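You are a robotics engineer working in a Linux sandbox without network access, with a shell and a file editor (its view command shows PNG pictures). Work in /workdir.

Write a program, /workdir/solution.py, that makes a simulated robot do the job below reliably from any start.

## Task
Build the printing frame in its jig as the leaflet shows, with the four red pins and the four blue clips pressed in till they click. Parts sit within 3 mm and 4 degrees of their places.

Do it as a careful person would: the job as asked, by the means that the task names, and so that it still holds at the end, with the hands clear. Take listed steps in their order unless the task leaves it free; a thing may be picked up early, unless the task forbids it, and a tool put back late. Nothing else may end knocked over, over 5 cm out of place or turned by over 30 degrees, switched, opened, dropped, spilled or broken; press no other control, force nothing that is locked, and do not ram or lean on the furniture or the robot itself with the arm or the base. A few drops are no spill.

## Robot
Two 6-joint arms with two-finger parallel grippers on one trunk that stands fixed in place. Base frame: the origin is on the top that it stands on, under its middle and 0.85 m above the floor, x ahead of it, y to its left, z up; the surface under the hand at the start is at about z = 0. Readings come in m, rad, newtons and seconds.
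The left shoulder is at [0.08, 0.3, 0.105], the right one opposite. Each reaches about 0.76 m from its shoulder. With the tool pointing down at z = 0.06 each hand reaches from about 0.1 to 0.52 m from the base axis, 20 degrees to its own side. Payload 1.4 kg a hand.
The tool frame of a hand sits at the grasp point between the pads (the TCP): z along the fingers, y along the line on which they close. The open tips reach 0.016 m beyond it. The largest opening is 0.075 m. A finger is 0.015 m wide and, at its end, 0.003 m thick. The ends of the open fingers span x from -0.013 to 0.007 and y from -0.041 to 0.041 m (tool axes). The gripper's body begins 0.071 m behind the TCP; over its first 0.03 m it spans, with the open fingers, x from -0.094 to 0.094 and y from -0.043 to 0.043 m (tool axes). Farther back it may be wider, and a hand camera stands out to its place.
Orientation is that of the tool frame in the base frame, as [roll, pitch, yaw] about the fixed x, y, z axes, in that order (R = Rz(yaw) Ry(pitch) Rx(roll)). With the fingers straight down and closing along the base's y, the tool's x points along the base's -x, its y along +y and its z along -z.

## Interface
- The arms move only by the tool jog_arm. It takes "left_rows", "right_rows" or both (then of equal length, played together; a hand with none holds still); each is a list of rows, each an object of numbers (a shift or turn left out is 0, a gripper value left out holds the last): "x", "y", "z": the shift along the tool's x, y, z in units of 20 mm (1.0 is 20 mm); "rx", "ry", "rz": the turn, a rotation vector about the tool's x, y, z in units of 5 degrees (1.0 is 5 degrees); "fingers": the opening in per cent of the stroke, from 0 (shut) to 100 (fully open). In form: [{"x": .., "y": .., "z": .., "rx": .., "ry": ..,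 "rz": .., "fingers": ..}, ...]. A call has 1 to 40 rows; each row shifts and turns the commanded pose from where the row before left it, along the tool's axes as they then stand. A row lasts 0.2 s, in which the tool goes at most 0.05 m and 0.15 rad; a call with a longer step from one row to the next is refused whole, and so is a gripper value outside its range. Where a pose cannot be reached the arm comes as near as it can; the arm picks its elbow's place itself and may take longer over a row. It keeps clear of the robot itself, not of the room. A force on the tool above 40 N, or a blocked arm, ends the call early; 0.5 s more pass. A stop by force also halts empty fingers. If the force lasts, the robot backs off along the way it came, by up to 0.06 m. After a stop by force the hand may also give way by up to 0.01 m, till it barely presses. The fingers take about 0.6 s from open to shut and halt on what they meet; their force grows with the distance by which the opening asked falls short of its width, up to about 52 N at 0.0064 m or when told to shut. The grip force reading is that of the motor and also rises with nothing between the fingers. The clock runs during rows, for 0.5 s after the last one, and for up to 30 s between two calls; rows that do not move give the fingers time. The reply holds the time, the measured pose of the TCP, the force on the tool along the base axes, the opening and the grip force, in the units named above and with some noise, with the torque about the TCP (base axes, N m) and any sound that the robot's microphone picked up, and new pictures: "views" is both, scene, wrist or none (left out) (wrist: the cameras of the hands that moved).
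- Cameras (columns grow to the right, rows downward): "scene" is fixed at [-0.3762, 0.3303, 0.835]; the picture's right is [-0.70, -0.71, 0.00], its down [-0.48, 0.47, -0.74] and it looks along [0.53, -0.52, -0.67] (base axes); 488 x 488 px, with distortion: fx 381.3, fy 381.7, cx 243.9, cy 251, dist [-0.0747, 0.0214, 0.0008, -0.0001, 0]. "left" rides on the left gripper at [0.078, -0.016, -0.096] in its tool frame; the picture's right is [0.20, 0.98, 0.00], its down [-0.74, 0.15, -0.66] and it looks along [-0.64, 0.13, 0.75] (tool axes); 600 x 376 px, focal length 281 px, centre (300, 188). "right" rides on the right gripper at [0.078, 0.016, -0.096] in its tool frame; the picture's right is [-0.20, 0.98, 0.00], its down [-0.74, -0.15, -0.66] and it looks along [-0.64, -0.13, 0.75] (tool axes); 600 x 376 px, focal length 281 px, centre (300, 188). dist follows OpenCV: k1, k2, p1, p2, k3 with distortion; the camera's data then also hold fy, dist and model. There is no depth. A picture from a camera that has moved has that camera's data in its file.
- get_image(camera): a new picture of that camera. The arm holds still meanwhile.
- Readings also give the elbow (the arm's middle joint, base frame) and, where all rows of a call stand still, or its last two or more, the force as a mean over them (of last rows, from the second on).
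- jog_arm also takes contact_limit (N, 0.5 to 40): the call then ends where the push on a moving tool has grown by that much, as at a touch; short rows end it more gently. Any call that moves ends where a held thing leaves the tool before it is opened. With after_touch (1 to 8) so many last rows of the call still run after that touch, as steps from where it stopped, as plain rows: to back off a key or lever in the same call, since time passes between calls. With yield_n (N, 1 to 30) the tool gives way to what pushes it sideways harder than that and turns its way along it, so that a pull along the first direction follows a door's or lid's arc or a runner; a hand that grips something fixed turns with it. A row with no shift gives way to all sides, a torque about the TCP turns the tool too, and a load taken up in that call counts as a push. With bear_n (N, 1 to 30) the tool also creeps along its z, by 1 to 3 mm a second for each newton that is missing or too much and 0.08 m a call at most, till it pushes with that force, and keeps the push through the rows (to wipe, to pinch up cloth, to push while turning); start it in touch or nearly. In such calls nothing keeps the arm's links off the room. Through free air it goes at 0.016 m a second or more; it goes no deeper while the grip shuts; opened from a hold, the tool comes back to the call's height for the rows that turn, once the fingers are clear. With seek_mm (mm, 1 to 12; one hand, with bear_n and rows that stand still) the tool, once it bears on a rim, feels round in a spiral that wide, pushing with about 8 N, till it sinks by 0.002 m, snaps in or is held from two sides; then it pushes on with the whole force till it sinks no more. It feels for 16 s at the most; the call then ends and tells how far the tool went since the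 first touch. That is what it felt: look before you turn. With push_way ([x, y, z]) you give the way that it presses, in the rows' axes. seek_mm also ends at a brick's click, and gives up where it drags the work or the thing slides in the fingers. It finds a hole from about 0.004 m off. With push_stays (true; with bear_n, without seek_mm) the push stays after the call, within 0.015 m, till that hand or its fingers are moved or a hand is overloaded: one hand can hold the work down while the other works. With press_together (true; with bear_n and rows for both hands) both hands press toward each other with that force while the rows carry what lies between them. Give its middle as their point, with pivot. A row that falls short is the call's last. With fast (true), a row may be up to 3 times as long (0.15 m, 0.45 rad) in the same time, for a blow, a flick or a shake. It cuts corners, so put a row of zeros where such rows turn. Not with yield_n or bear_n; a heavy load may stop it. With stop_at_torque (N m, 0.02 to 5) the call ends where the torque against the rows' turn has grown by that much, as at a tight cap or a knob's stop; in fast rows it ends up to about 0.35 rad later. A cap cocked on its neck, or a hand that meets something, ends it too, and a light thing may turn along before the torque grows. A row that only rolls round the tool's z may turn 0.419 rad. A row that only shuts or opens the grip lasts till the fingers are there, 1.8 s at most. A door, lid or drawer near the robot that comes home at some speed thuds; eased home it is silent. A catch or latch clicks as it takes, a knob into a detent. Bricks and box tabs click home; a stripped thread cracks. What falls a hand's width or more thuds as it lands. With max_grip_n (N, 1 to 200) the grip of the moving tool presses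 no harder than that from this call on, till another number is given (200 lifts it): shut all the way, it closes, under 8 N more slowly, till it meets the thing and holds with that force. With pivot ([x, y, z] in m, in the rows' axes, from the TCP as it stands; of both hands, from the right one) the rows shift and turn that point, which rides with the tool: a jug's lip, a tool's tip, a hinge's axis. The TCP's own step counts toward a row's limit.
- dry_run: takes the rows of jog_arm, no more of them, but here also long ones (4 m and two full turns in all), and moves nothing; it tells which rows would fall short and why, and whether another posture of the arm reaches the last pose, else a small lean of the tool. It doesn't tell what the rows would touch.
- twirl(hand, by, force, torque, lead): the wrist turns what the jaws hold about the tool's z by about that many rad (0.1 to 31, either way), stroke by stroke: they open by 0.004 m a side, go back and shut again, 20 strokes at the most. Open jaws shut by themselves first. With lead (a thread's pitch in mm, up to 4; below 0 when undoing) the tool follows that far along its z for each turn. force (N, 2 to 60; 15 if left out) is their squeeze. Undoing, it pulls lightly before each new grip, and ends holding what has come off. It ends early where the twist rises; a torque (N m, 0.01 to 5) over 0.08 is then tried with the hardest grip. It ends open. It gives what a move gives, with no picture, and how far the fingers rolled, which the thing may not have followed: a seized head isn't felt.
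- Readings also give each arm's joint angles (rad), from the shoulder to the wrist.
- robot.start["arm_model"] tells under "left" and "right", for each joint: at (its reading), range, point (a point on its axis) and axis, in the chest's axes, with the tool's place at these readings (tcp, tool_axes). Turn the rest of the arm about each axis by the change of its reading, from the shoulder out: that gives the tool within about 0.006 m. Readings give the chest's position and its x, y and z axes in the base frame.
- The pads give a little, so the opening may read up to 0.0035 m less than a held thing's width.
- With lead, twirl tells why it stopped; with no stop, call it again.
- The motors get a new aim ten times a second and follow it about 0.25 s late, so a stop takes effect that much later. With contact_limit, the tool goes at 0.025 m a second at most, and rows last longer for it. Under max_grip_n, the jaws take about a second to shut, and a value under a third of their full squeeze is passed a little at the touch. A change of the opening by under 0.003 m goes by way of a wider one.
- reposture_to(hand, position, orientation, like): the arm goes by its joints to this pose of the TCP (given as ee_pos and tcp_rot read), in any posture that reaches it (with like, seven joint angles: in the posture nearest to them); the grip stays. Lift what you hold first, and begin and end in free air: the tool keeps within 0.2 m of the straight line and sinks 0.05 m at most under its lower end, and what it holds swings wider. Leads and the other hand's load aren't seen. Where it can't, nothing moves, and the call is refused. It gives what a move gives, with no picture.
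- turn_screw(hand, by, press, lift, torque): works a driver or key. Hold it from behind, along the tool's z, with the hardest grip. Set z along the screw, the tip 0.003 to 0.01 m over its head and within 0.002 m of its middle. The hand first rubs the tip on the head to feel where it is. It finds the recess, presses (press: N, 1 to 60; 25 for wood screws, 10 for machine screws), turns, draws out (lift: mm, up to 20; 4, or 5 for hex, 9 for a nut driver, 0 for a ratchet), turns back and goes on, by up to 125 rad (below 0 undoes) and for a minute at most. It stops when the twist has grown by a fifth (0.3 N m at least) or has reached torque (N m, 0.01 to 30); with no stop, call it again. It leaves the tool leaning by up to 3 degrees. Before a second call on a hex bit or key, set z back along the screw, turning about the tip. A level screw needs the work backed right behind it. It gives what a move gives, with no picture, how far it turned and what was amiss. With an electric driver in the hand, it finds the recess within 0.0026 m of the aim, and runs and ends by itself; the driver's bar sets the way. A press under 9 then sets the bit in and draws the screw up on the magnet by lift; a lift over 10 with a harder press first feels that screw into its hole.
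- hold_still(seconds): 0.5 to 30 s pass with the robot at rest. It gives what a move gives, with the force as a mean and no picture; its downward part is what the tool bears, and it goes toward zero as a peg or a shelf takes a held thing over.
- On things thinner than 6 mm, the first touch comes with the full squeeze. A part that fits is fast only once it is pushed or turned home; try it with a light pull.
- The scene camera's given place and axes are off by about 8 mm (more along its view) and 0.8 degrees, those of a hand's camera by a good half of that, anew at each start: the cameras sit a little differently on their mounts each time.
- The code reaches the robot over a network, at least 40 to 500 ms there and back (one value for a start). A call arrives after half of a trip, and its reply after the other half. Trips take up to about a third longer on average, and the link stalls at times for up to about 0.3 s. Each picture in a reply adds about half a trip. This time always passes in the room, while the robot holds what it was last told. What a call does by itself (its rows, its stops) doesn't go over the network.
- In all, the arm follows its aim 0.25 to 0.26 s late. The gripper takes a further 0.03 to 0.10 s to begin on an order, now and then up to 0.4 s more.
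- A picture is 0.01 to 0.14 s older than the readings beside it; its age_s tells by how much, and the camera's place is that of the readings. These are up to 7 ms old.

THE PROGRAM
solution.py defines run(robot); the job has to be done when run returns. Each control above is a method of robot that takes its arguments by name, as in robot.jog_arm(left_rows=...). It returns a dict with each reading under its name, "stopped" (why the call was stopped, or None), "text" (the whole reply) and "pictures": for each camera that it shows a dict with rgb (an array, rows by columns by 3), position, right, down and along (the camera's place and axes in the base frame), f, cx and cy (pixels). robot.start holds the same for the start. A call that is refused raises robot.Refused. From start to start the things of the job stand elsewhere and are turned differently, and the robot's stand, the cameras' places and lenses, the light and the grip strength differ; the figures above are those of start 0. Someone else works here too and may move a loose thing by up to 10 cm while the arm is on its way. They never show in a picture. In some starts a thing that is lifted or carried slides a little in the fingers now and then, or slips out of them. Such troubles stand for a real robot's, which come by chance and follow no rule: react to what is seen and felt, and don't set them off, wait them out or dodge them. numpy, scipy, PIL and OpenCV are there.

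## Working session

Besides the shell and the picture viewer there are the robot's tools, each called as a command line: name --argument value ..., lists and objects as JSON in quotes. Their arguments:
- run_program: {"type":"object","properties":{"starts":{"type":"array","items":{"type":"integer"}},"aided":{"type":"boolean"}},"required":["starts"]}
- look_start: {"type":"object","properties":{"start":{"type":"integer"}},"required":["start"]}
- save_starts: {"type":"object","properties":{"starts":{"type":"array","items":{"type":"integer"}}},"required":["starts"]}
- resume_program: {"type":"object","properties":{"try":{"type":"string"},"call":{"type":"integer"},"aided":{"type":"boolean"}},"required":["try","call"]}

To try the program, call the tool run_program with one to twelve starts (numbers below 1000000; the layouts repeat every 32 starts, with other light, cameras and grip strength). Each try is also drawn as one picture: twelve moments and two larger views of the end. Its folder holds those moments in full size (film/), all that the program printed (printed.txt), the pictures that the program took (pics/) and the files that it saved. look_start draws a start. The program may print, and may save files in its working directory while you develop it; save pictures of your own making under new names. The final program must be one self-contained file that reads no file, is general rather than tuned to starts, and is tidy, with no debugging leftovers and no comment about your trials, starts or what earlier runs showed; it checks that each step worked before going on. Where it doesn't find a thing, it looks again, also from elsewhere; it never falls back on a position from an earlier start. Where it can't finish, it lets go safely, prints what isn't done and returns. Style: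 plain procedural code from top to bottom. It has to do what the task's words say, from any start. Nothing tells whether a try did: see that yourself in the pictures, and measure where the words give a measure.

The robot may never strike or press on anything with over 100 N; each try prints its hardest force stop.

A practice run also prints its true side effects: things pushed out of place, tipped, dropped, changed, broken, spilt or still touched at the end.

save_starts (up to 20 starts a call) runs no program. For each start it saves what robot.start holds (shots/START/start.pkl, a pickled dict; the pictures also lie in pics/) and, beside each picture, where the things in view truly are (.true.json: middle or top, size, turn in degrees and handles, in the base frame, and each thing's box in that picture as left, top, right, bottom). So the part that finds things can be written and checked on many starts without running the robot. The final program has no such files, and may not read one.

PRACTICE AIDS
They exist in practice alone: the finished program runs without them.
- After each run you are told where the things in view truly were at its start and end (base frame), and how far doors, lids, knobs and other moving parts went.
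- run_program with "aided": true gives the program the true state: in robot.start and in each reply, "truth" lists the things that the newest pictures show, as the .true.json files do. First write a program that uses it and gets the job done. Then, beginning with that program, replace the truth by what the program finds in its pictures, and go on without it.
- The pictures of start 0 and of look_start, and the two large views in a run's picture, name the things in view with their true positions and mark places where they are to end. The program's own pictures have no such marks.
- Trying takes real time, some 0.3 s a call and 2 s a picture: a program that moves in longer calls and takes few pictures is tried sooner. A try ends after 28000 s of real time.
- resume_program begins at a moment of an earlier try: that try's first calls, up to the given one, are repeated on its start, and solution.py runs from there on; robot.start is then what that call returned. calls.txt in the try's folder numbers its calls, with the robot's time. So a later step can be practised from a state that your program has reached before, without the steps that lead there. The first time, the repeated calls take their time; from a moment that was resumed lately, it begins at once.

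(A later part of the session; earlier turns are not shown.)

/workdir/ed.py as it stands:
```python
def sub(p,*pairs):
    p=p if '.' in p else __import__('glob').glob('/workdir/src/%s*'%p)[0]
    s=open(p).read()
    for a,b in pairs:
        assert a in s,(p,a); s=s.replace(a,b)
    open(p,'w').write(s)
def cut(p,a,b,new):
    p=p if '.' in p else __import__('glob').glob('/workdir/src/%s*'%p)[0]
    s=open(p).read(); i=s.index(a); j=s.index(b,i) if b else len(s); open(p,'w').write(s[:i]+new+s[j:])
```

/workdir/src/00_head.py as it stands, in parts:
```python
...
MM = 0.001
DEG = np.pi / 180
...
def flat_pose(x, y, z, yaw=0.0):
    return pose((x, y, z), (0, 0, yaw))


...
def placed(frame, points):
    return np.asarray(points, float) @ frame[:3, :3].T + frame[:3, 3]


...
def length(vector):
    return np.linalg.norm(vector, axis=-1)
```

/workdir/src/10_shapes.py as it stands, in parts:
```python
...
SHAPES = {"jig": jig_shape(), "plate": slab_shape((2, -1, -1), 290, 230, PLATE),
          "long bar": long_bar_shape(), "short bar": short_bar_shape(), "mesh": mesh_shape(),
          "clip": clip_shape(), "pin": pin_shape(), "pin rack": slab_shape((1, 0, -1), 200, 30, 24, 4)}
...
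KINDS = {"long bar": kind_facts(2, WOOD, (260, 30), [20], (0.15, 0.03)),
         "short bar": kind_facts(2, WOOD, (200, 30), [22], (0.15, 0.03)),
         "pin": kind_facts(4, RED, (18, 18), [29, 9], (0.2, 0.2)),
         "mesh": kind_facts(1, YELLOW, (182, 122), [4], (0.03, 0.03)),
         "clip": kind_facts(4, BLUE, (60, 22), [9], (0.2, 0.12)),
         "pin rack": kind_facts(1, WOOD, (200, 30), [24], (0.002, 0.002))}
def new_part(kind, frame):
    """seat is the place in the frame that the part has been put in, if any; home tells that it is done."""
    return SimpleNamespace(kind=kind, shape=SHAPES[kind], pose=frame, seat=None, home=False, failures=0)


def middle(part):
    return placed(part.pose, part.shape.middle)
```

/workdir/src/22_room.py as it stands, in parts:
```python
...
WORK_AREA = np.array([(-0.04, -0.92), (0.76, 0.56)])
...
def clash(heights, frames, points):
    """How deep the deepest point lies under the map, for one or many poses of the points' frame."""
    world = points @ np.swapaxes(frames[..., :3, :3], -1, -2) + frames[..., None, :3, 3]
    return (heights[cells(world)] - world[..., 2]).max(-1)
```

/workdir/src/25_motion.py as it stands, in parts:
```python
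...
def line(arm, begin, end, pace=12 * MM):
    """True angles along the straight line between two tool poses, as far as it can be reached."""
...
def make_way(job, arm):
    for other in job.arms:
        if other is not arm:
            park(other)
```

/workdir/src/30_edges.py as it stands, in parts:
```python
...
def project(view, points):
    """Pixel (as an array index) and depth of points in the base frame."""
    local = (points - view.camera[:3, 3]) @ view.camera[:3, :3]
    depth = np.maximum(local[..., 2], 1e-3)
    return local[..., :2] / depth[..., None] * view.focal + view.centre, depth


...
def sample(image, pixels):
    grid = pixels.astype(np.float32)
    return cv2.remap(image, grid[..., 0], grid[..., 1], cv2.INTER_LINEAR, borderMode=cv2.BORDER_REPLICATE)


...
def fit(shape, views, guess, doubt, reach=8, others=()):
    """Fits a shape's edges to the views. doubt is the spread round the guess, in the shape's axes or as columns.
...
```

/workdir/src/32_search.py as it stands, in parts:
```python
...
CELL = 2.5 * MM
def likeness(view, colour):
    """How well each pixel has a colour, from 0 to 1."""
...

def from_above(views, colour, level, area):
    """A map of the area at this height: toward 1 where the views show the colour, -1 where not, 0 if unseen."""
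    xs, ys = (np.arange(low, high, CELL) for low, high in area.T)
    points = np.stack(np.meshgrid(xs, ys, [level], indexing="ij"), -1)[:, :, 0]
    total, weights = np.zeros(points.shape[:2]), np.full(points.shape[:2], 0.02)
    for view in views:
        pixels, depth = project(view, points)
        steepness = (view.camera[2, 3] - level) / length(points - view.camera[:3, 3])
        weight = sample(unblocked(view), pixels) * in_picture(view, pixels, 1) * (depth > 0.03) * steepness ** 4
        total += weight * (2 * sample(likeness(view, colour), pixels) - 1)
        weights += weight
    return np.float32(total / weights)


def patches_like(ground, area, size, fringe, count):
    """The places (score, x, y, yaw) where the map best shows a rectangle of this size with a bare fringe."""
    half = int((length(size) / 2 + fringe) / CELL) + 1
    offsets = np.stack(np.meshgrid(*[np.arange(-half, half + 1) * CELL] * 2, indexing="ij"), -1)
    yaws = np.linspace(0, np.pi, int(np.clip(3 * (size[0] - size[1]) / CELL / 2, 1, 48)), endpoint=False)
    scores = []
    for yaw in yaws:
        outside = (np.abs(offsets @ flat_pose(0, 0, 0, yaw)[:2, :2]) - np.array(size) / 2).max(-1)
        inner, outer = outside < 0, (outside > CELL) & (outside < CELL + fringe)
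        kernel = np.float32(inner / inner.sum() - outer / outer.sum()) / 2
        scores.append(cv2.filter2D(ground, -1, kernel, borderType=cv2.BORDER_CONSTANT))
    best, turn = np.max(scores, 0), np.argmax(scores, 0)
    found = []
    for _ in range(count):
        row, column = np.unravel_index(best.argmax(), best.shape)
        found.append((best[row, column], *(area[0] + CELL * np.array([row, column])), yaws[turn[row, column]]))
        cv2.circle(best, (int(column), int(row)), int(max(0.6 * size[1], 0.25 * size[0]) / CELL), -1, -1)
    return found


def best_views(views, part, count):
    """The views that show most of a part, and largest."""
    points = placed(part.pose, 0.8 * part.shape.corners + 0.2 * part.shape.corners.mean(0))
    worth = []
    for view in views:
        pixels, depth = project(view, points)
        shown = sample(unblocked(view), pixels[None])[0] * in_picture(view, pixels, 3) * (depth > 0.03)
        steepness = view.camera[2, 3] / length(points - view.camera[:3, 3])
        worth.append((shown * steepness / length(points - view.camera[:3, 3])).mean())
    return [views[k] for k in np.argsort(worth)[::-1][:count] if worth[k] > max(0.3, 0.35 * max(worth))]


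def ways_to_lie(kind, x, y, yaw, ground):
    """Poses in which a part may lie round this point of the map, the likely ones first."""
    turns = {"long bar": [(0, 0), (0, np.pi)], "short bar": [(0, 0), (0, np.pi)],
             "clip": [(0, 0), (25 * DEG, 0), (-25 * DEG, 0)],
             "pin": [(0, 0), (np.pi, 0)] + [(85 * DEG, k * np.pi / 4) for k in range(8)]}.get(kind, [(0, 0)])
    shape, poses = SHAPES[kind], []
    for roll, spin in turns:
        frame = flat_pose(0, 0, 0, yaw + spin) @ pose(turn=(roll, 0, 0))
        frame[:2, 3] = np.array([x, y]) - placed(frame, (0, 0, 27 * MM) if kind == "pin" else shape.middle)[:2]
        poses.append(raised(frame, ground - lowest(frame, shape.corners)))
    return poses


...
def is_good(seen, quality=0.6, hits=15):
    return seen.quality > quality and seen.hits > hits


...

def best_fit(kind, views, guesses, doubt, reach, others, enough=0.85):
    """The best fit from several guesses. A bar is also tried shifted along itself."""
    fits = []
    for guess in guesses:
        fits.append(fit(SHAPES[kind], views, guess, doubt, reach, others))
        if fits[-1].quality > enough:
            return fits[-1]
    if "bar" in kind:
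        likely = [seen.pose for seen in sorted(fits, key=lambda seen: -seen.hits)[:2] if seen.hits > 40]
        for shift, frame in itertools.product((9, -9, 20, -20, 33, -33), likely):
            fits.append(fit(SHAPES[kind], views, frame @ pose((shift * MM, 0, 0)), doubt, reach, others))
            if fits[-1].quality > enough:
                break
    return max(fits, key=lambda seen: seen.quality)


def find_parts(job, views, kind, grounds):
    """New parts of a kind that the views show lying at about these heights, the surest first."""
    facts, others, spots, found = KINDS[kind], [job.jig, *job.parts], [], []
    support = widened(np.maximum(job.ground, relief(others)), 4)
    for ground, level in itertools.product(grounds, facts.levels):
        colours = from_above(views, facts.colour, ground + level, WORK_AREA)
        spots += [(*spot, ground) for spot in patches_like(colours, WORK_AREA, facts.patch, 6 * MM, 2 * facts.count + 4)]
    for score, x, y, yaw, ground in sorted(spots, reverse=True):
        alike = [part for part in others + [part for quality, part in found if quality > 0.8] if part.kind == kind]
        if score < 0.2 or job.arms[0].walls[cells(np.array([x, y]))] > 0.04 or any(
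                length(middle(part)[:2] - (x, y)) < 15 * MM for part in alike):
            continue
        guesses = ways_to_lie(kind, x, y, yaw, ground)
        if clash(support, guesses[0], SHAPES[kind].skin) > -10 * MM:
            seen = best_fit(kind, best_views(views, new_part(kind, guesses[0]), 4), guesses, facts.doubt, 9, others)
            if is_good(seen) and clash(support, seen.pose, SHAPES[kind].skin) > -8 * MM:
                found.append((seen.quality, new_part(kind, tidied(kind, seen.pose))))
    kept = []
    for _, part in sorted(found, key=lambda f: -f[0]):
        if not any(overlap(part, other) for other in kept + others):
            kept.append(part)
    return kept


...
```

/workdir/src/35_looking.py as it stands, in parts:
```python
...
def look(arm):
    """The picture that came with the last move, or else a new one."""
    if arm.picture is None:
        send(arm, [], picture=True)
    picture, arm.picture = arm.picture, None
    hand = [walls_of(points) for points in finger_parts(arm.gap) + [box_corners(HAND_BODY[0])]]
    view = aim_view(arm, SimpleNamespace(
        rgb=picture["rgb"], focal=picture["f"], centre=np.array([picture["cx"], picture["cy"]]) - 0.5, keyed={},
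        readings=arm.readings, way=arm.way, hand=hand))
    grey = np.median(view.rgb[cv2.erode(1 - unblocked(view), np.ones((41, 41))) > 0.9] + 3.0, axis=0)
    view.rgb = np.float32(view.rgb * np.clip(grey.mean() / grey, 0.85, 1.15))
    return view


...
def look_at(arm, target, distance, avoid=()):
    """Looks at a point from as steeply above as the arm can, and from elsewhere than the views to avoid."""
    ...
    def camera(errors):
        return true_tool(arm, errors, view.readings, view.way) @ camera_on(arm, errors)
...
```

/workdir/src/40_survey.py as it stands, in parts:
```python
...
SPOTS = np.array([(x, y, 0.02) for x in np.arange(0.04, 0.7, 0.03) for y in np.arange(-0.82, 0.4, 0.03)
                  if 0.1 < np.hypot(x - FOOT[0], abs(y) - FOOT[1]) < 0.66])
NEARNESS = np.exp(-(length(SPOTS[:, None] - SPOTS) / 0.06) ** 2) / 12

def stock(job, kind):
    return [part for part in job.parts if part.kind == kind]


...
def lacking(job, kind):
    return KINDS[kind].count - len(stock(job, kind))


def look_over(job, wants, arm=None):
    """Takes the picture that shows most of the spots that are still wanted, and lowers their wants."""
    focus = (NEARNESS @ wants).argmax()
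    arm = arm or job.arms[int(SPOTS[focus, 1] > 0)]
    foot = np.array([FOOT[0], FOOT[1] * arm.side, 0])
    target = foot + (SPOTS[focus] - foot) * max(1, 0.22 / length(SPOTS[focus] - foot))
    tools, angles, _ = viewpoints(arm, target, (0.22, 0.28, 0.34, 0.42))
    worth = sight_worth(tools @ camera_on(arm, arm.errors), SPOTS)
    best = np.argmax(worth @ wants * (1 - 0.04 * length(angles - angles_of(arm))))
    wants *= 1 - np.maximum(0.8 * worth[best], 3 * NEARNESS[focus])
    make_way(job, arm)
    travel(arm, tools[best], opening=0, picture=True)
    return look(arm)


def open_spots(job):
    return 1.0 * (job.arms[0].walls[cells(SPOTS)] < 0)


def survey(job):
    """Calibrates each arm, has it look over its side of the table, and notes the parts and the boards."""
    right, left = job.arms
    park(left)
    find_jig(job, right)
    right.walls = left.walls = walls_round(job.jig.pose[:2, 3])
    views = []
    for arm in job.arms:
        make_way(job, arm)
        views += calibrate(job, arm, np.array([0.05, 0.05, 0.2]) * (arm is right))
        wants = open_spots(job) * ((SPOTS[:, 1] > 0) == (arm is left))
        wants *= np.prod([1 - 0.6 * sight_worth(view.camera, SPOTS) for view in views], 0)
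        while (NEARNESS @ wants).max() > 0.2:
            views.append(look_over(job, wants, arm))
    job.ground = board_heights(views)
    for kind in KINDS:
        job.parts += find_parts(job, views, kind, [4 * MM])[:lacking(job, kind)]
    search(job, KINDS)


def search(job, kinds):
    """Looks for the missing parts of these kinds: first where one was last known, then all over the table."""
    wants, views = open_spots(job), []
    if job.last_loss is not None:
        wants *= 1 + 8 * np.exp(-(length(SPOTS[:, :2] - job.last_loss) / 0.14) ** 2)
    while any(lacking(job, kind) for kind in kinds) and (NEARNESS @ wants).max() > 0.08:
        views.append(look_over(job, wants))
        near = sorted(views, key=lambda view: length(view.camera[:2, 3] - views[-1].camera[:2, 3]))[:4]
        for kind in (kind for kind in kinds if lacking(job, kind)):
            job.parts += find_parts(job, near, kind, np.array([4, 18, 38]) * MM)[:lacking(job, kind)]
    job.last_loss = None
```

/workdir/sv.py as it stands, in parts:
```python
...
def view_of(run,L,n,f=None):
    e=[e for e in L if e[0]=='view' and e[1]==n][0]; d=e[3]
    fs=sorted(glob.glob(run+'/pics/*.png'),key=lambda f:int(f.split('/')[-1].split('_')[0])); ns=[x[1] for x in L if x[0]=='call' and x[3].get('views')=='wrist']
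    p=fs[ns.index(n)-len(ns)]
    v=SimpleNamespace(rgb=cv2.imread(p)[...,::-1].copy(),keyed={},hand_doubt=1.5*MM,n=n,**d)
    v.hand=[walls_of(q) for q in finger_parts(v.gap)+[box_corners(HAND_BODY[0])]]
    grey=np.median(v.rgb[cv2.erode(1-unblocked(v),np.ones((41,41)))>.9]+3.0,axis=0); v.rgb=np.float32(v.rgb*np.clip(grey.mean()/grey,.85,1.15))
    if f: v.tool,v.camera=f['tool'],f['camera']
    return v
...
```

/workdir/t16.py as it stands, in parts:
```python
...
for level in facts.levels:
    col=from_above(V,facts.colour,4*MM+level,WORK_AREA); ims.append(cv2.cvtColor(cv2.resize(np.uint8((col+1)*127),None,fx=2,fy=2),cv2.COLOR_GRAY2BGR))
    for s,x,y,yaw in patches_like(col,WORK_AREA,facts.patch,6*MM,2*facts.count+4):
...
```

View /workdir/v/a.png

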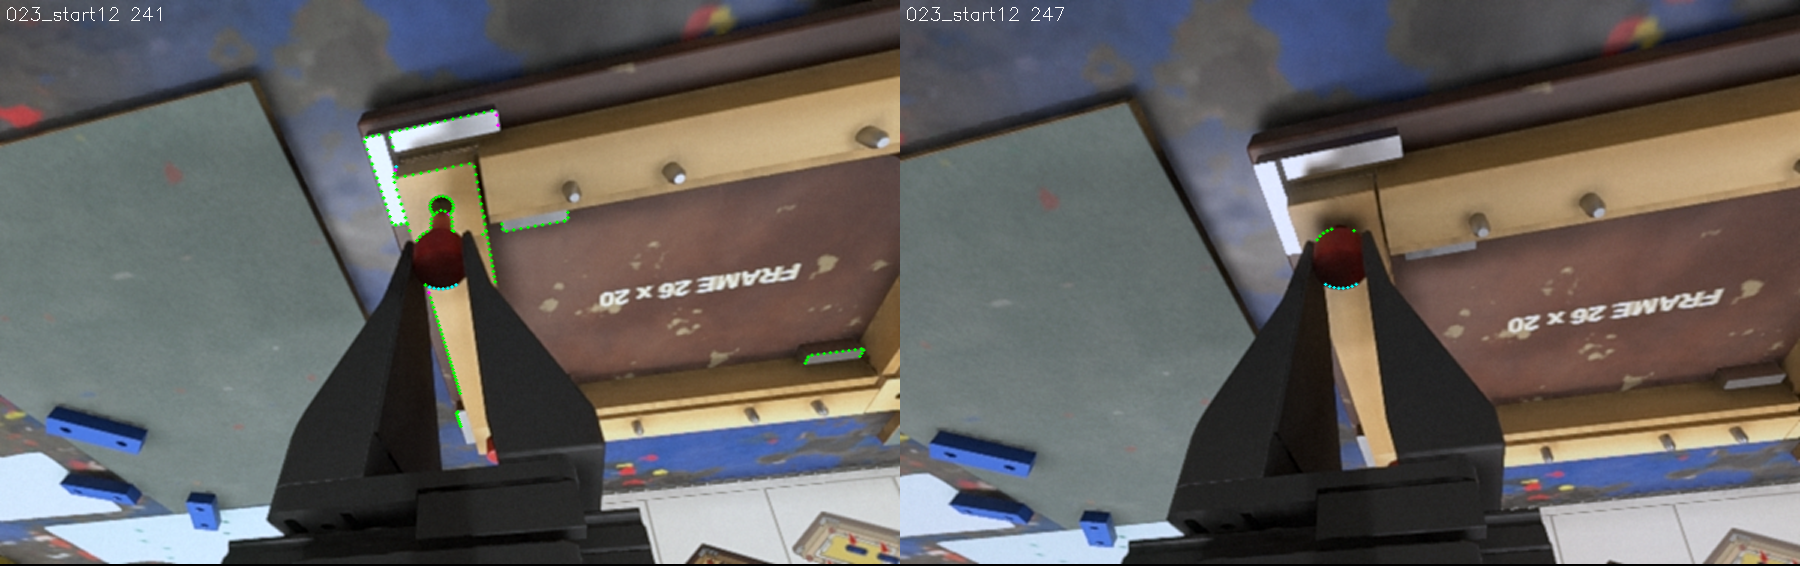

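```bash
cd /workdir; cat ed.py; cp -r src src_bak1; python3 - <<'E'
from ed import *
# ---- search
sub('32',
('def from_above(views, colour, level, area):\n    """A map of the area at this height: toward 1 where the views show the colour, -1 where not, 0 if unseen."""',
'''def unexplained(view, parts):
    """0 where the picture shows one of these parts, else 1."""
    mask = np.ones(view.rgb.shape[:2], np.float32)
    for body in (placed(part.pose, body) for part in parts for body in part.shape.bodies):
        pixels, depth = project(view, body)
        if depth.min() > 0.03:
            cv2.fillConvexPoly(mask, cv2.convexHull(np.int32(pixels)), 0)
    return cv2.erode(mask, np.ones((5, 5)))


def from_above(views, colour, level, area, known=()):
    """A map of the area at this height: toward 1 where the views show the colour other than on known parts,
    -1 where they do not, 0 if unseen."""'''),
('sample(likeness(view, colour), pixels)','sample(likeness(view, colour) * unexplained(view, known), pixels)'),
('''        cv2.circle(best, (int(column), int(row)), int(max(0.6 * size[1], 0.25 * size[0]) / CELL), -1, -1)''',
'''        along = 0.4 * (size[0] - size[1]) / CELL * np.array([np.sin(found[-1][3]), np.cos(found[-1][3])])
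        ends = [tuple(np.rint((column, row) + side * along).astype(int).tolist()) for side in (1, -1)]
        cv2.line(best, *ends, -1, int(1.3 * size[1] / CELL))'''),
('''    for ground, level in itertools.product(grounds, facts.levels):
        colours = from_above(views, facts.colour, ground + level, WORK_AREA)''',
'''    same_colour = [part for part in job.parts if KINDS[part.kind].colour == facts.colour]
    for ground, level in itertools.product(grounds, facts.levels):
        colours = from_above(views, facts.colour, ground + level, WORK_AREA, same_colour)'''),
('''        alike = [part for part in others + [part for quality, part in found if quality > 0.8] if part.kind == kind]
''','''        alike = stock(job, kind) + [part for quality, part in found if quality > 0.8]
'''))
sub('40',
('''def look_over(job, wants, arm=None):''','''def nearer_arm(job, point):
    return job.arms[int(point[1] > 0)]


def look_down_on(job, point, distance, avoid=()):
    arm = nearer_arm(job, point)
    make_way(job, arm)
    return look_at(arm, point, distance, avoid)


def look_over(job, wants, arm=None):'''),
('arm = arm or job.arms[int(SPOTS[focus, 1] > 0)]','arm = arm or nearer_arm(job, SPOTS[focus])'),
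('''first where one was last known, then all over the table."""''','''first where one was last known, then all over the table.
    What one picture seems to show is taken only if another from elsewhere bears it out."""'''),
('''        near = sorted(views, key=lambda view: length(view.camera[:2, 3] - views[-1].camera[:2, 3]))[:4]
        for kind in (kind for kind in kinds if lacking(job, kind)):
            job.parts += find_parts(job, near, kind, np.array([4, 18, 38]) * MM)[:lacking(job, kind)]
''','''        for kind in (kind for kind in kinds if lacking(job, kind)):
            for hint in find_parts(job, views[-1:], kind, GROUNDS)[:lacking(job, kind)]:
                pair = [views[-1], look_down_on(job, middle(hint), 0.14 + hint.shape.size, views[-1:])]
                job.parts += [part for part in find_parts(job, pair, kind, GROUNDS)
                              if length(middle(part) - middle(hint)) < 0.05][:min(1, lacking(job, kind))]
'''),
('wants, views = open_spots(job), []\n    if job.last_loss','wants = open_spots(job)\n    if job.last_loss'),
('        views.append(look_over(job, wants))\n        for kind in (kind','        view = look_over(job, wants)\n        for kind in (kind'),
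('find_parts(job, views[-1:], kind, GROUNDS)','find_parts(job, [view], kind, GROUNDS)'),
('pair = [views[-1], look_down_on(job, middle(hint), 0.14 + hint.shape.size, views[-1:])]','pair = [view, look_down_on(job, middle(hint), 0.14 + hint.shape.size, [view])]'),
('NEARNESS = np.exp(','GROUNDS = np.array([4, 18, 38]) * MM\nNEARNESS = np.exp('),
('find_parts(job, views, kind, [4 * MM])','find_parts(job, views, kind, GROUNDS[:1])'))
E
export OMP_NUM_THREADS=1; (timeout 560 python3 ev.py redo runs/013_start35 runs/013_start45 runs/013_start49 runs/013_start54 runs/013_start61 runs/016_start1 > o1.txt 2>&1 &  timeout 560 python3 ev.py redo runs/023_start0 runs/023_start12 runs/023_start2 runs/023_start3 runs/016_start12 > o2.txt 2>&1; wait); cat o1.txt o2.txt | grep -v "OFF pin\|OFF mesh\|   off"
```

```text
def sub(p,*pairs):
    p=p if '.' in p else __import__('glob').glob('/workdir/src/%s*'%p)[0]
    s=open(p).read()
    for a,b in pairs:
        assert a in s,(p,a); s=s.replace(a,b)
    open(p,'w').write(s)
def cut(p,a,b,new):
    p=p if '.' in p else __import__('glob').glob('/workdir/src/%s*'%p)[0]
    s=open(p).read(); i=s.index(a); j=s.index(b,i) if b else len(s); open(p,'w').write(s[:i]+new+s[j:])
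41 views 18s
013_start35
   -7 -6 -0
   MISS pin [0.531 0.129] t0
37 views 22s
013_start45
   18 -5 -1
   MISS short bar [ 0.415 -0.355] t0
   MISS mesh [0.405 0.119] t0
   MISS pin [0.245 0.219] t53
35 views 20s
013_start49
   -10 -7 -1
   MISS pin [ 0.146 -0.032] t0
39 views 22s
013_start54
   -11 3 -2
36 views 19s
013_start61
   -5 -4 -1
   MISS pin [ 0.164 -0.008] t0
40 views 22s
016_start1
   -12 -1 -1
   MISS pin [0.529 0.213] t0
   EXTRA clip [ 0.4514 -0.4326  0.0123]
38 views 19s
023_start0
   12 2 -1
40 views 18s
023_start12
   5 -0 -1
45 views 20s
023_start2
   8 3 -0
   MISS pin [0.268 0.208] t1
42 views 20s
023_start3
   -7 -6 -1
40 views 20s
016_start12
   5 -0 -1
```

```bash
cd /workdir; export OMP_NUM_THREADS=1; sed -i 's/col=from_above(V,facts.colour,4\*MM+level,WORK_AREA);/col=from_above(V,facts.colour,4*MM+level,WORK_AREA,[p for p in job.parts if KINDS[p.kind].colour==facts.colour]);/; s/fx=2,fy=2/fx=1.4,fy=1.4/' t16.py; python3 t16.py 013_start45 "short bar" .433 -.36; cp v/a.png v/b.png;  python3 t16.py 013_start45 "mesh" .423 .114; cp v/a.png v/c.png; python3 t16.py 013_start49 "pin" .136 -.039 | grep -B1 -A4 -- "->"
```

```text
0.71 0.305 0.142 90
0.66 0.433 -0.425 0
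0.44 0.435 -0.350 172
   -> 0.32321841137714225 291.1755900600101 [ 0.435  -0.3515  0.0177] -6.600224260968799 6.054505588269582 [8, 2, 19, 11]
0.56 0.425 0.118 90
   -> 0.5042764979215676 491.0351631470343 [0.425  0.1148 0.0123] 86.59849228533217 2.320841284013731 [46, 43, 27, 38]
0.69 0.140 -0.040 0
   -> 0.5572331802957224 78.0 [ 0.1385 -0.0385  0.0199] 0.07559621584216249 2.6025286408269404 [35, 16, 37, 21]Traceback (most recent call last):
  File "/workdir/t16.py", line 17, in <module>
    s1=best_fit(kind,[v],G,facts.doubt,9,others); print('      ',v.n,v.name,'%.2f'%s1.quality,int(s1.hits),middle(new_part(kind,s1.pose)),yaw_of(s1.pose)/DEG)
                                                                     ^^^^^^
AttributeError: 'types.SimpleNamespace' object has no attribute 'name'
Traceback (most recent call last):
  File "/workdir/t16.py", line 17, in <module>
    s1=best_fit(kind,[v],G,facts.doubt,9,others); print('      ',v.n,v.name,'%.2f'%s1.quality,int(s1.hits),middle(new_part(kind,s1.pose)),yaw_of(s1.pose)/DEG)
                                                                     ^^^^^^
AttributeError: 'types.SimpleNamespace' object has no attribute 'name'
Traceback (most recent call last):
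  File "/workdir/t16.py", line 17, in <module>
    s1=best_fit(kind,[v],G,facts.doubt,9,others); print('      ',v.n,v.name,'%.2f'%s1.quality,int(s1.hits),middle(new_part(kind,s1.pose)),yaw_of(s1.pose)/DEG)
                                                                     ^^^^^^
AttributeError: 'types.SimpleNamespace' object has no attribute 'name'
```

View /workdir/v/b.png

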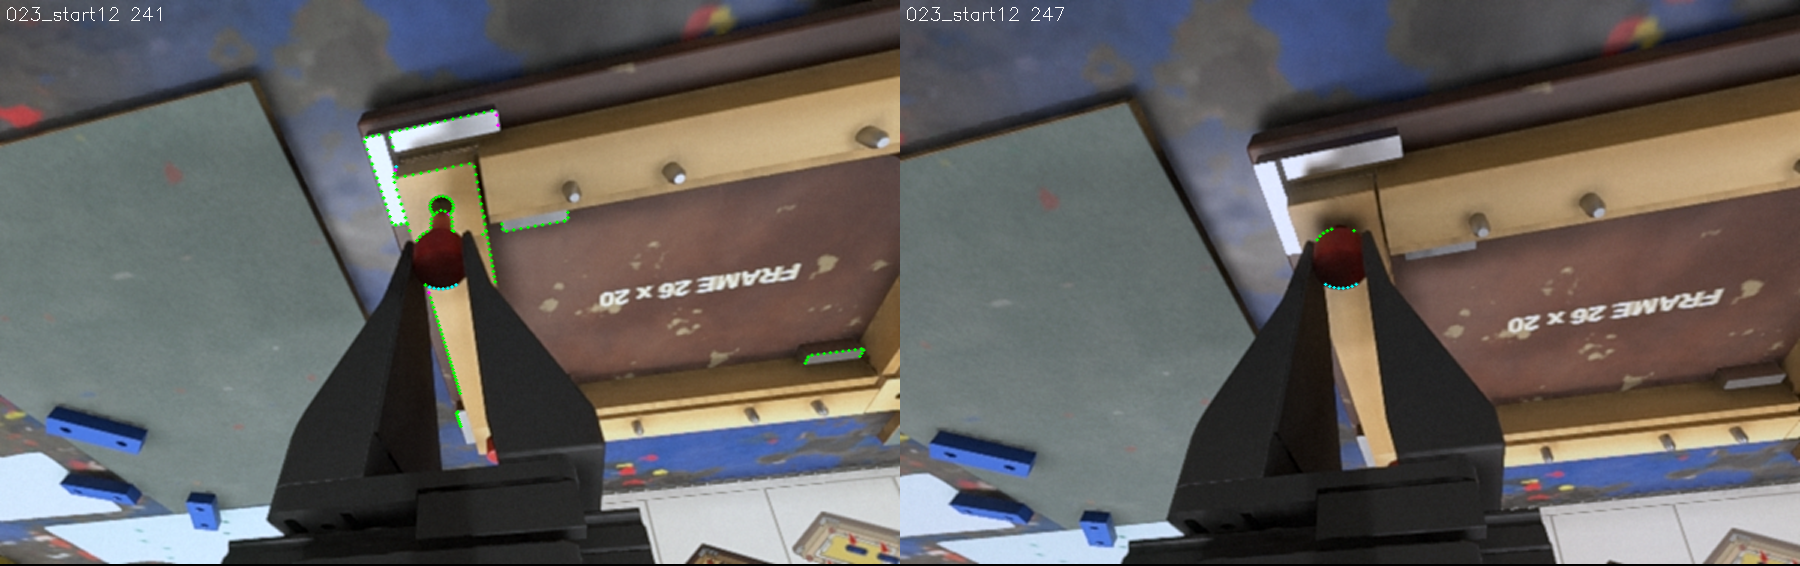

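View /workdir/v/c.png

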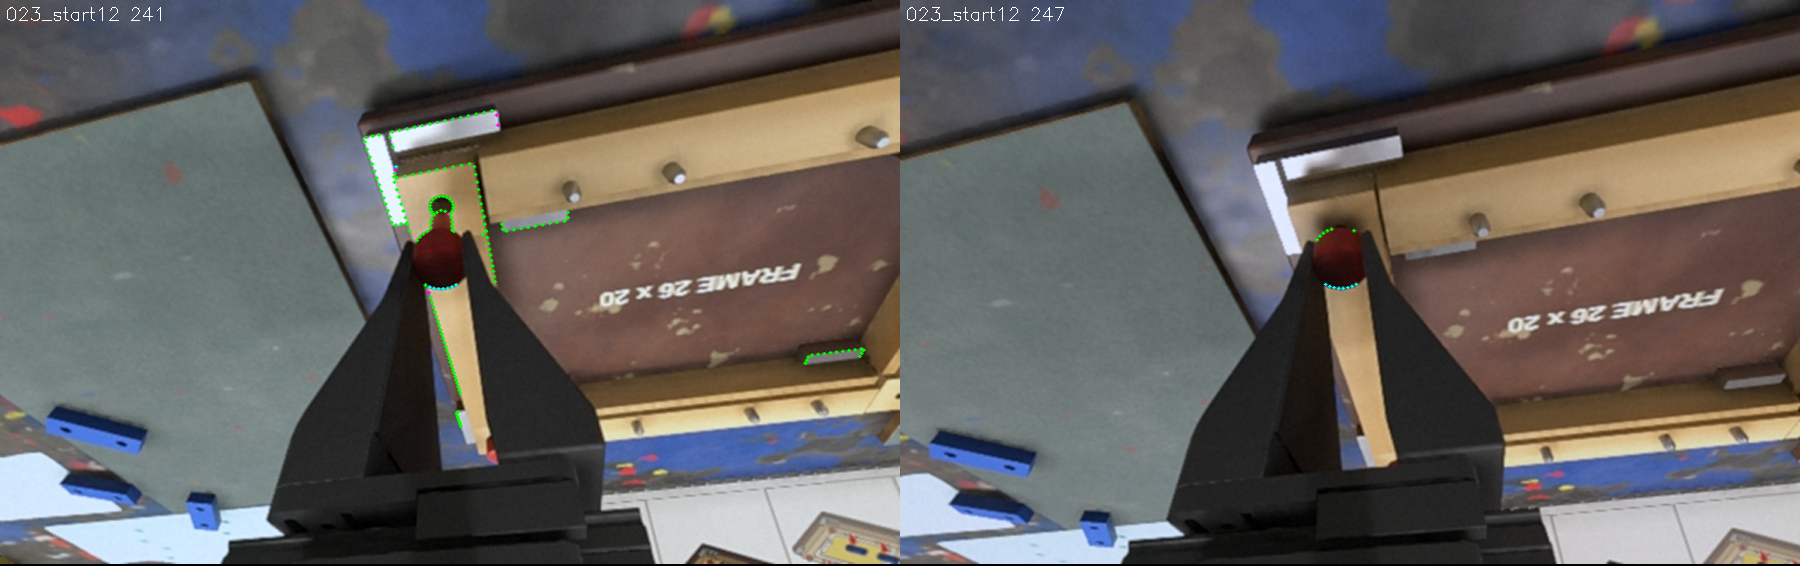

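```bash
cd /workdir; export OMP_NUM_THREADS=1; python3 - <<'E'
from ed import *
sub('35',('readings=arm.readings, way=arm.way, hand=hand))','side=arm.side, readings=arm.readings, way=arm.way, hand=hand))'))
sub('32',('"""The views that show most of a part, and largest."""','"""The views of one arm that show most of a part, and largest."""'),
('''    return [views[k] for k in np.argsort(worth)[::-1][:count] if worth[k] > max(0.3, 0.35 * max(worth))]''',
'''    ranked = [views[k] for k in np.argsort(worth)[::-1] if worth[k] > max(0.3, 0.35 * max(worth))]
    return [view for view in ranked if view.side == ranked[0].side][:count]'''),
('''        if clash(support, guesses[0], SHAPES[kind].skin) > -10 * MM:
            seen = best_fit(kind, best_views(views, new_part(kind, guesses[0]), 4), guesses, facts.doubt, 9, others)
            if is_good(seen) and clash(support, seen.pose, SHAPES[kind].skin) > -8 * MM:
''','''        if clash(support, guesses[0], SHAPES[kind].skin) > -10 * MM:
            best = best_views(views, new_part(kind, guesses[0]), 4)
            seen = best_fit(kind, best, guesses, facts.doubt, 9, others)
            if len(best) > 2 and seen.quality < 0.7:
                seen = best_fit(kind, best[:2], guesses, facts.doubt, 9, others)
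            if is_good(seen) and clash(support, seen.pose, SHAPES[kind].skin) > -8 * MM:
'''))
sub('/workdir/sv.py',("hand_doubt=1.5*MM,n=n,","name=e[2],side=1 if e[2]=='left' else -1,n=n,"))
E
(timeout 560 python3 ev.py redo runs/013_start35 runs/013_start45 runs/013_start49 runs/013_start54 runs/013_start61 runs/016_start1 > o1.txt 2>&1 &  timeout 560 python3 ev.py redo runs/023_start0 runs/023_start12 runs/023_start2 runs/023_start3 runs/016_start12 > o2.txt 2>&1; wait); cat o1.txt o2.txt | grep -v "OFF mesh\|   off\|^   -\?[0-9]\|views" | grep -v "OFF pin.*tilt 0/0"
```

```text
013_start35
   OFF pin [0.219 0.219] e 7 2 1 yaw 0 tilt 91/91
   MISS pin [0.178 0.258] t180
013_start45
   MISS short bar [ 0.415 -0.355] t0
   MISS pin [0.245 0.219] t53
013_start49
013_start54
013_start61
016_start1
   EXTRA clip [ 0.4514 -0.4326  0.0123]
023_start0
023_start12
023_start2
023_start3
   OFF pin [0.219 0.219] e 8 4 1 yaw 0 tilt 91/91
   OFF pin [0.178 0.258] e 8 3 2 yaw 0 tilt 178/180
016_start12
```

```bash
cd /workdir; export OMP_NUM_THREADS=1; sed -i 's/ims.append(cv2.cvtColor(cv2.resize(np.uint8((col+1)\*127),None,fx=1.4,fy=1.4),cv2.COLOR_GRAY2BGR))/pass/' t16.py; python3 t16.py 013_start45 "short bar" .433 -.36 | grep -v "^0"; cp v/a.png v/b.png;  python3 t16.py 013_start45 "pin" .263 .214| grep -v "^0"; cp v/a.png v/c.png; python3 t16.py 013_start35 "pin" .178 .255 | grep -v "^0"; python3 -c "
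import cv2,numpy as np
cv2.imwrite('v/a.png',np.vstack([cv2.imread('v/%s.png'%k) for k in 'bca']))"
```

```text
   -> 0.32321841137714225 291.1755900600101 [ 0.435  -0.3515  0.0177] -6.600224260968799 6.054505588269582 [8, 2, 19, 11]
       8 right 0.29 71 [ 0.4344 -0.3502  0.0187] -6.36089181690623
       2 right 0.51 127 [ 0.441  -0.3539  0.0122] -9.984327263400903
       19 right 0.89 123 [ 0.433  -0.3585  0.0148] 179.46789742921766
       11 right 0.37 107 [ 0.452  -0.3568  0.0127] -6.378314982271566
   -> 0.34153458663208525 40.44564483869274 [0.2597 0.2192 0.0152] 95.28854374016547 77.78150656864003 [43, 44, 46]
       43 left 0.73 16 [0.2703 0.2196 0.02  ] 0.07020072405802408
       44 left 0.76 19 [0.2739 0.2226 0.0205] -0.7017893635631134
       46 left 0.69 17 [0.2764 0.2169 0.0191] -0.006831844908172865
   -> 0.3220937883263055 38.26088195456245 [0.2579 0.2193 0.0148] 96.32913040361656 85.45777245796596 [43, 44, 46]
       43 left 0.69 15 [0.2668 0.2178 0.0227] 0.7018462107288416
       44 left 0.45 16 [0.267  0.2097 0.0132] 173.80951587150415
       46 left 0.48 19 [0.2682 0.2329 0.011 ] 3.8161112487318394
   -> 0.37364617466361427 27.568019371856153 [0.2699 0.2195 0.0166] 0.06177751315097626 1.597482428982662 [43, 44, 46]
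       43 left 0.75 14 [0.2692 0.2195 0.02  ] -0.10226775782741811
       44 left 0.75 18 [0.267  0.2198 0.0184] -0.4893260951263567
       46 left 0.51 20 [0.2695 0.2318 0.0141] 3.46521088684779
   -> 0.23123833102110178 19.71450286073221 [0.2584 0.2195 0.02  ] 0.1557795231010554 3.535389145561895 [43, 44, 46]
       43 left 0.40 8 [0.2561 0.2234 0.0204] -0.05272756929409594
       44 left 0.28 8 [0.2548 0.2213 0.0207] 0.14853671993558815
       46 left 0.38 10 [0.2591 0.2203 0.0192] 0.01220546981732138
   -> 0.5741408520714179 54.14349191159792 [0.1806 0.2548 0.023 ] 0.07915492464450094 176.2957400562394 [53, 49, 54]
       53 left 0.94 23 [0.1811 0.2538 0.0227] -0.10685329184103289
       49 left 0.94 24 [0.1804 0.2556 0.0225] 0.016949877321979775
       54 left 0.30 11 [0.1788 0.2472 0.0141] 136.9233218102743
   -> 0.5641775579147592 54.0 [0.1804 0.2549 0.0229] 0.1295935027723069 177.21442945425298 [53, 49, 54]
       53 left 0.94 23 [0.1801 0.2538 0.0207] -0.11923715747118295
       49 left 0.94 24 [0.1792 0.256  0.0202] 0.02547105503363896
       54 left 0.61 17 [0.1798 0.2558 0.0181] -0.7056158327367075
```

View /workdir/v/a.png

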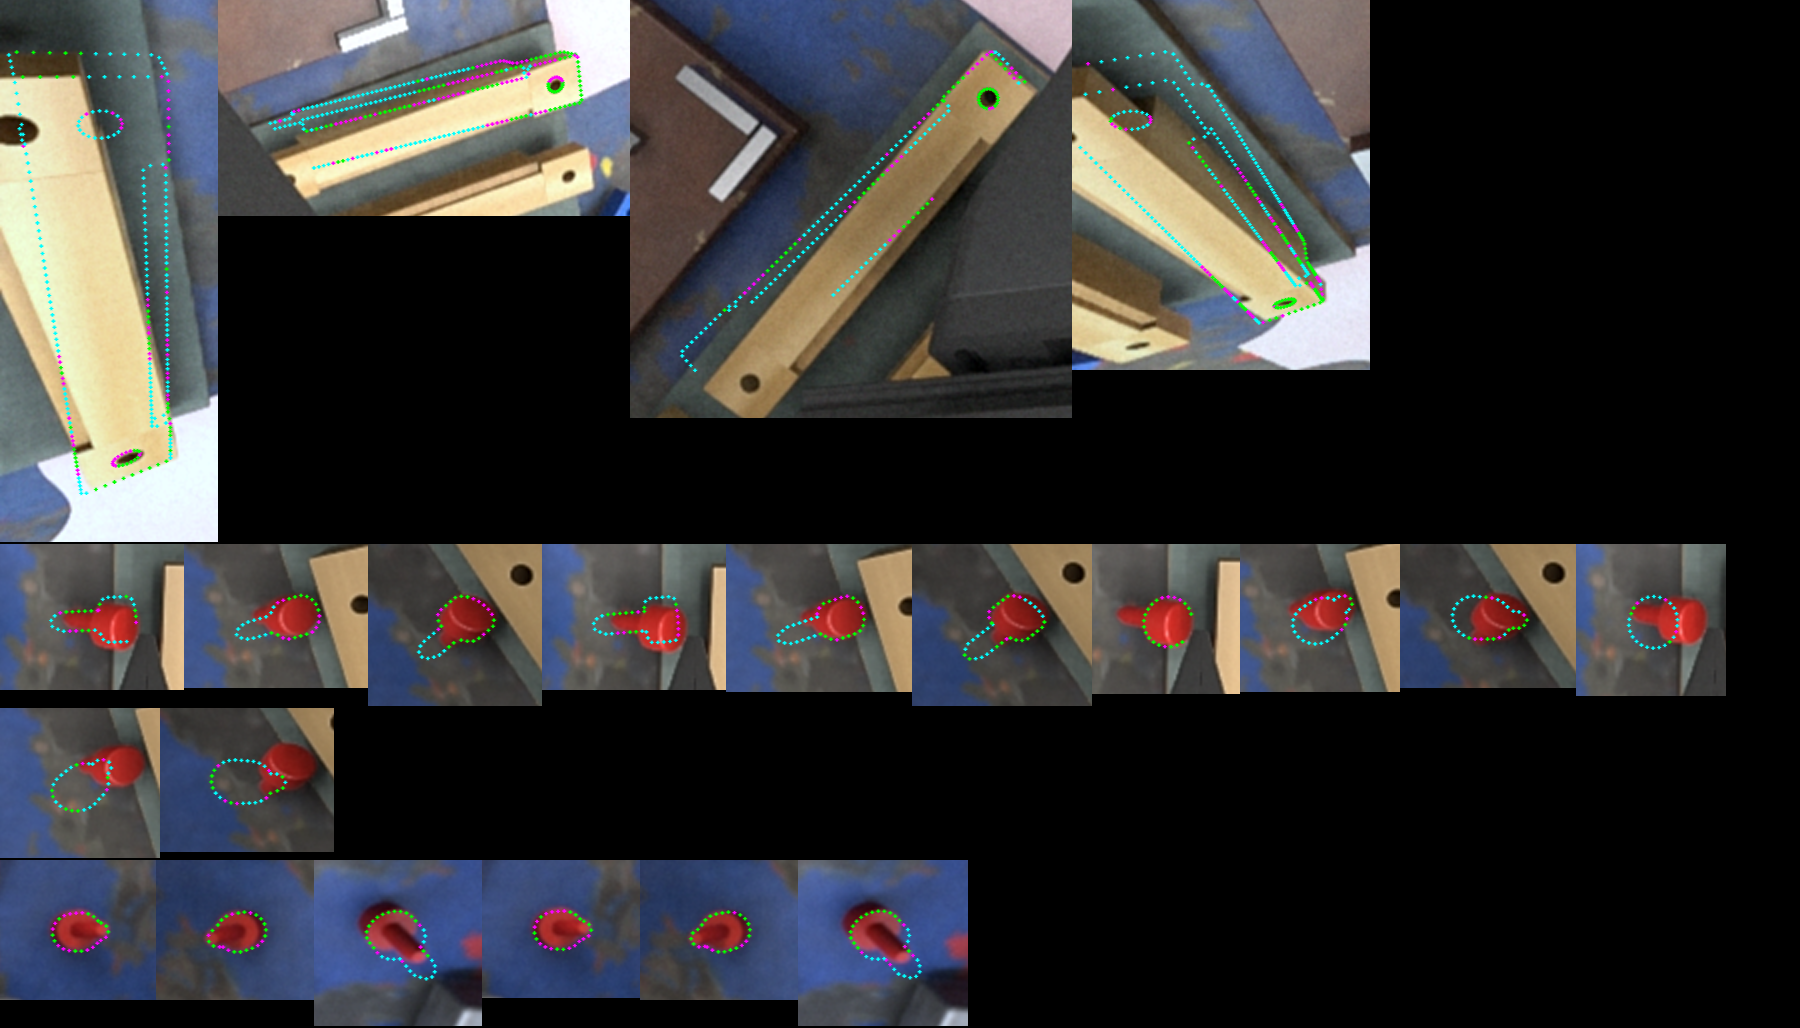

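```bash
cd /workdir; export OMP_NUM_THREADS=1; python3 - <<'E'
from ed import *
sub('32',('[(85 * DEG, k * np.pi / 4) for k in range(8)]','[(roll * DEG, k * np.pi / 4) for roll in (85, 50) for k in range(8)]'))
cut('32','def best_fit','def find_parts','''def best_fit(kind, views, guesses, doubt, reach, others, enough=0.85):
    """The best fit from several guesses. The two likeliest are fitted anew, a bar also shifted along itself or turned."""
    fits, changes = [], [(0, 0)]
    if "bar" in kind:
        changes += [(9, 0), (-9, 0), (0, 6), (0, -6), (20, 0), (-20, 0), (33, 0), (-33, 0)]
    for _ in range(2):
        for guess in guesses:
            fits.append(fit(SHAPES[kind], views, guess, doubt, reach, others))
            if fits[-1].quality > enough:
                return fits[-1]
        likely = [seen.pose for seen in sorted(fits, key=lambda seen: -seen.hits)[:2] if seen.hits > 6]
        guesses = [frame @ flat_pose(shift * MM, 0, 0, turn * DEG) for shift, turn in changes for frame in likely]
    return max(fits, key=lambda seen: seen.quality)


''')
E
(timeout 560 python3 ev.py redo runs/013_start35 runs/013_start45 runs/013_start49 runs/013_start54 runs/013_start61 runs/016_start1 > o1.txt 2>&1 &  timeout 560 python3 ev.py redo runs/023_start0 runs/023_start12 runs/023_start2 runs/023_start3 runs/016_start12 > o2.txt 2>&1; wait); cat o1.txt o2.txt | grep -v "OFF mesh\|   off\|^   -\?[0-9]" | grep -v "OFF pin.*tilt 0/0"
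```

```text
41 views 32s
013_start35
   OFF pin [0.219 0.219] e 7 2 1 yaw 0 tilt 91/91
   MISS pin [0.178 0.258] t180
37 views 41s
013_start45
   MISS short bar [ 0.415 -0.355] t0
   MISS pin [0.245 0.219] t53
35 views 29s
013_start49
39 views 35s
013_start54
36 views 34s
013_start61
40 views 39s
016_start1
   EXTRA clip [ 0.4514 -0.4326  0.0122]
38 views 33s
023_start0
40 views 33s
023_start12
45 views 35s
023_start2
   MISS pin [0.268 0.208] t1
42 views 34s
023_start3
   OFF pin [0.219 0.219] e 8 4 1 yaw 0 tilt 91/91
   OFF pin [0.178 0.258] e 8 3 2 yaw 0 tilt 178/180
40 views 35s
016_start12
   OFF pin [0.179 0.093] e -1 0 0 yaw 0 tilt 5/0
```

```bash
cd /workdir; export OMP_NUM_THREADS=1; python3 t16.py 013_start45 "short bar" .433 -.36 | grep -v "^0"; cp v/a.png v/b.png;  python3 t16.py 013_start45 "pin" .263 .214| grep -v "^0" | head -8; cp v/a.png v/c.png; python3 t16.py 023_start2 "pin" .276 .211 | grep -B1 -A4 -- "->" | head -30; python3 -c "
import cv2,numpy as np
cv2.imwrite('v/a.png',np.vstack([cv2.imread('v/%s.png'%k) for k in 'ca']))"
```

```text
   -> 0.33710075277719365 412.36353401440886 [ 0.4323 -0.3557  0.022 ] -1.243151476176396 16.759120743619185 [8, 2, 19, 11]
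       8 right 0.31 74 [ 0.434  -0.3509  0.019 ] -5.650380591923957
       2 right 0.86 214 [ 0.4349 -0.361   0.0179] 179.21747117489784
       19 right 0.89 124 [ 0.4335 -0.3588  0.0155] 179.42704020445282
       11 right 0.44 158 [ 0.443  -0.3607  0.0136] 0.16200131158427172
   -> 0.44482343305702904 43.21034986655816 [0.2624 0.219  0.0133] 92.96864832747866 58.39141852722858 [43, 44, 46]
       43 left 1.00 29 [0.2611 0.2182 0.0153] 89.85030058238823
       44 left 0.94 26 [0.2633 0.2227 0.0164] 89.958441076127
       46 left 0.97 28 [0.2647 0.2191 0.0156] 87.36354743133059
   -> 0.32596054838330984 38.662160407003995 [0.2593 0.2192 0.0155] 95.59083007171887 80.4962610088151 [43, 44, 46]
       43 left 1.00 29 [0.2608 0.2178 0.0131] 89.77775692837994
       44 left 0.97 27 [0.2611 0.2217 0.0119] 89.45224464197001
       46 left 0.50 18 [0.2683 0.2328 0.0112] 4.248892599223353
0.75 0.273 0.210 0
   -> 0.7343581216181447 94.0 [0.2732 0.2114 0.0261] -0.09627426185874784 1.6230097858950225 [61, 45, 46, 49]
       61 left 0.76 23 [0.2727 0.2091 0.0231] 0.05942980201193967
       45 left 0.87 20 [0.2729 0.2102 0.0214] -0.10412679647565692
       46 left 0.76 19 [0.2632 0.2037 0.0192] 132.33316049421194
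       49 left 0.94 38 [0.2708 0.2111 0.029 ] -0.08972393921261486
--
0.40 0.268 0.205 0
   -> 0.7187158185851703 91.0 [0.2732 0.2114 0.0261] 0.0850410398438207 1.7139959534431246 [61, 45, 46, 49]
       61 left 0.84 23 [0.2727 0.2082 0.0221] -0.04851798355874375
       45 left 1.00 21 [0.2697 0.2068 0.0185] -0.6480717438205341
       46 left 0.88 23 [0.269  0.2083 0.0202] -0.25183276677094835
       49 left 0.40 10 [0.2757 0.2105 0.0183] -45.19498190278453
```

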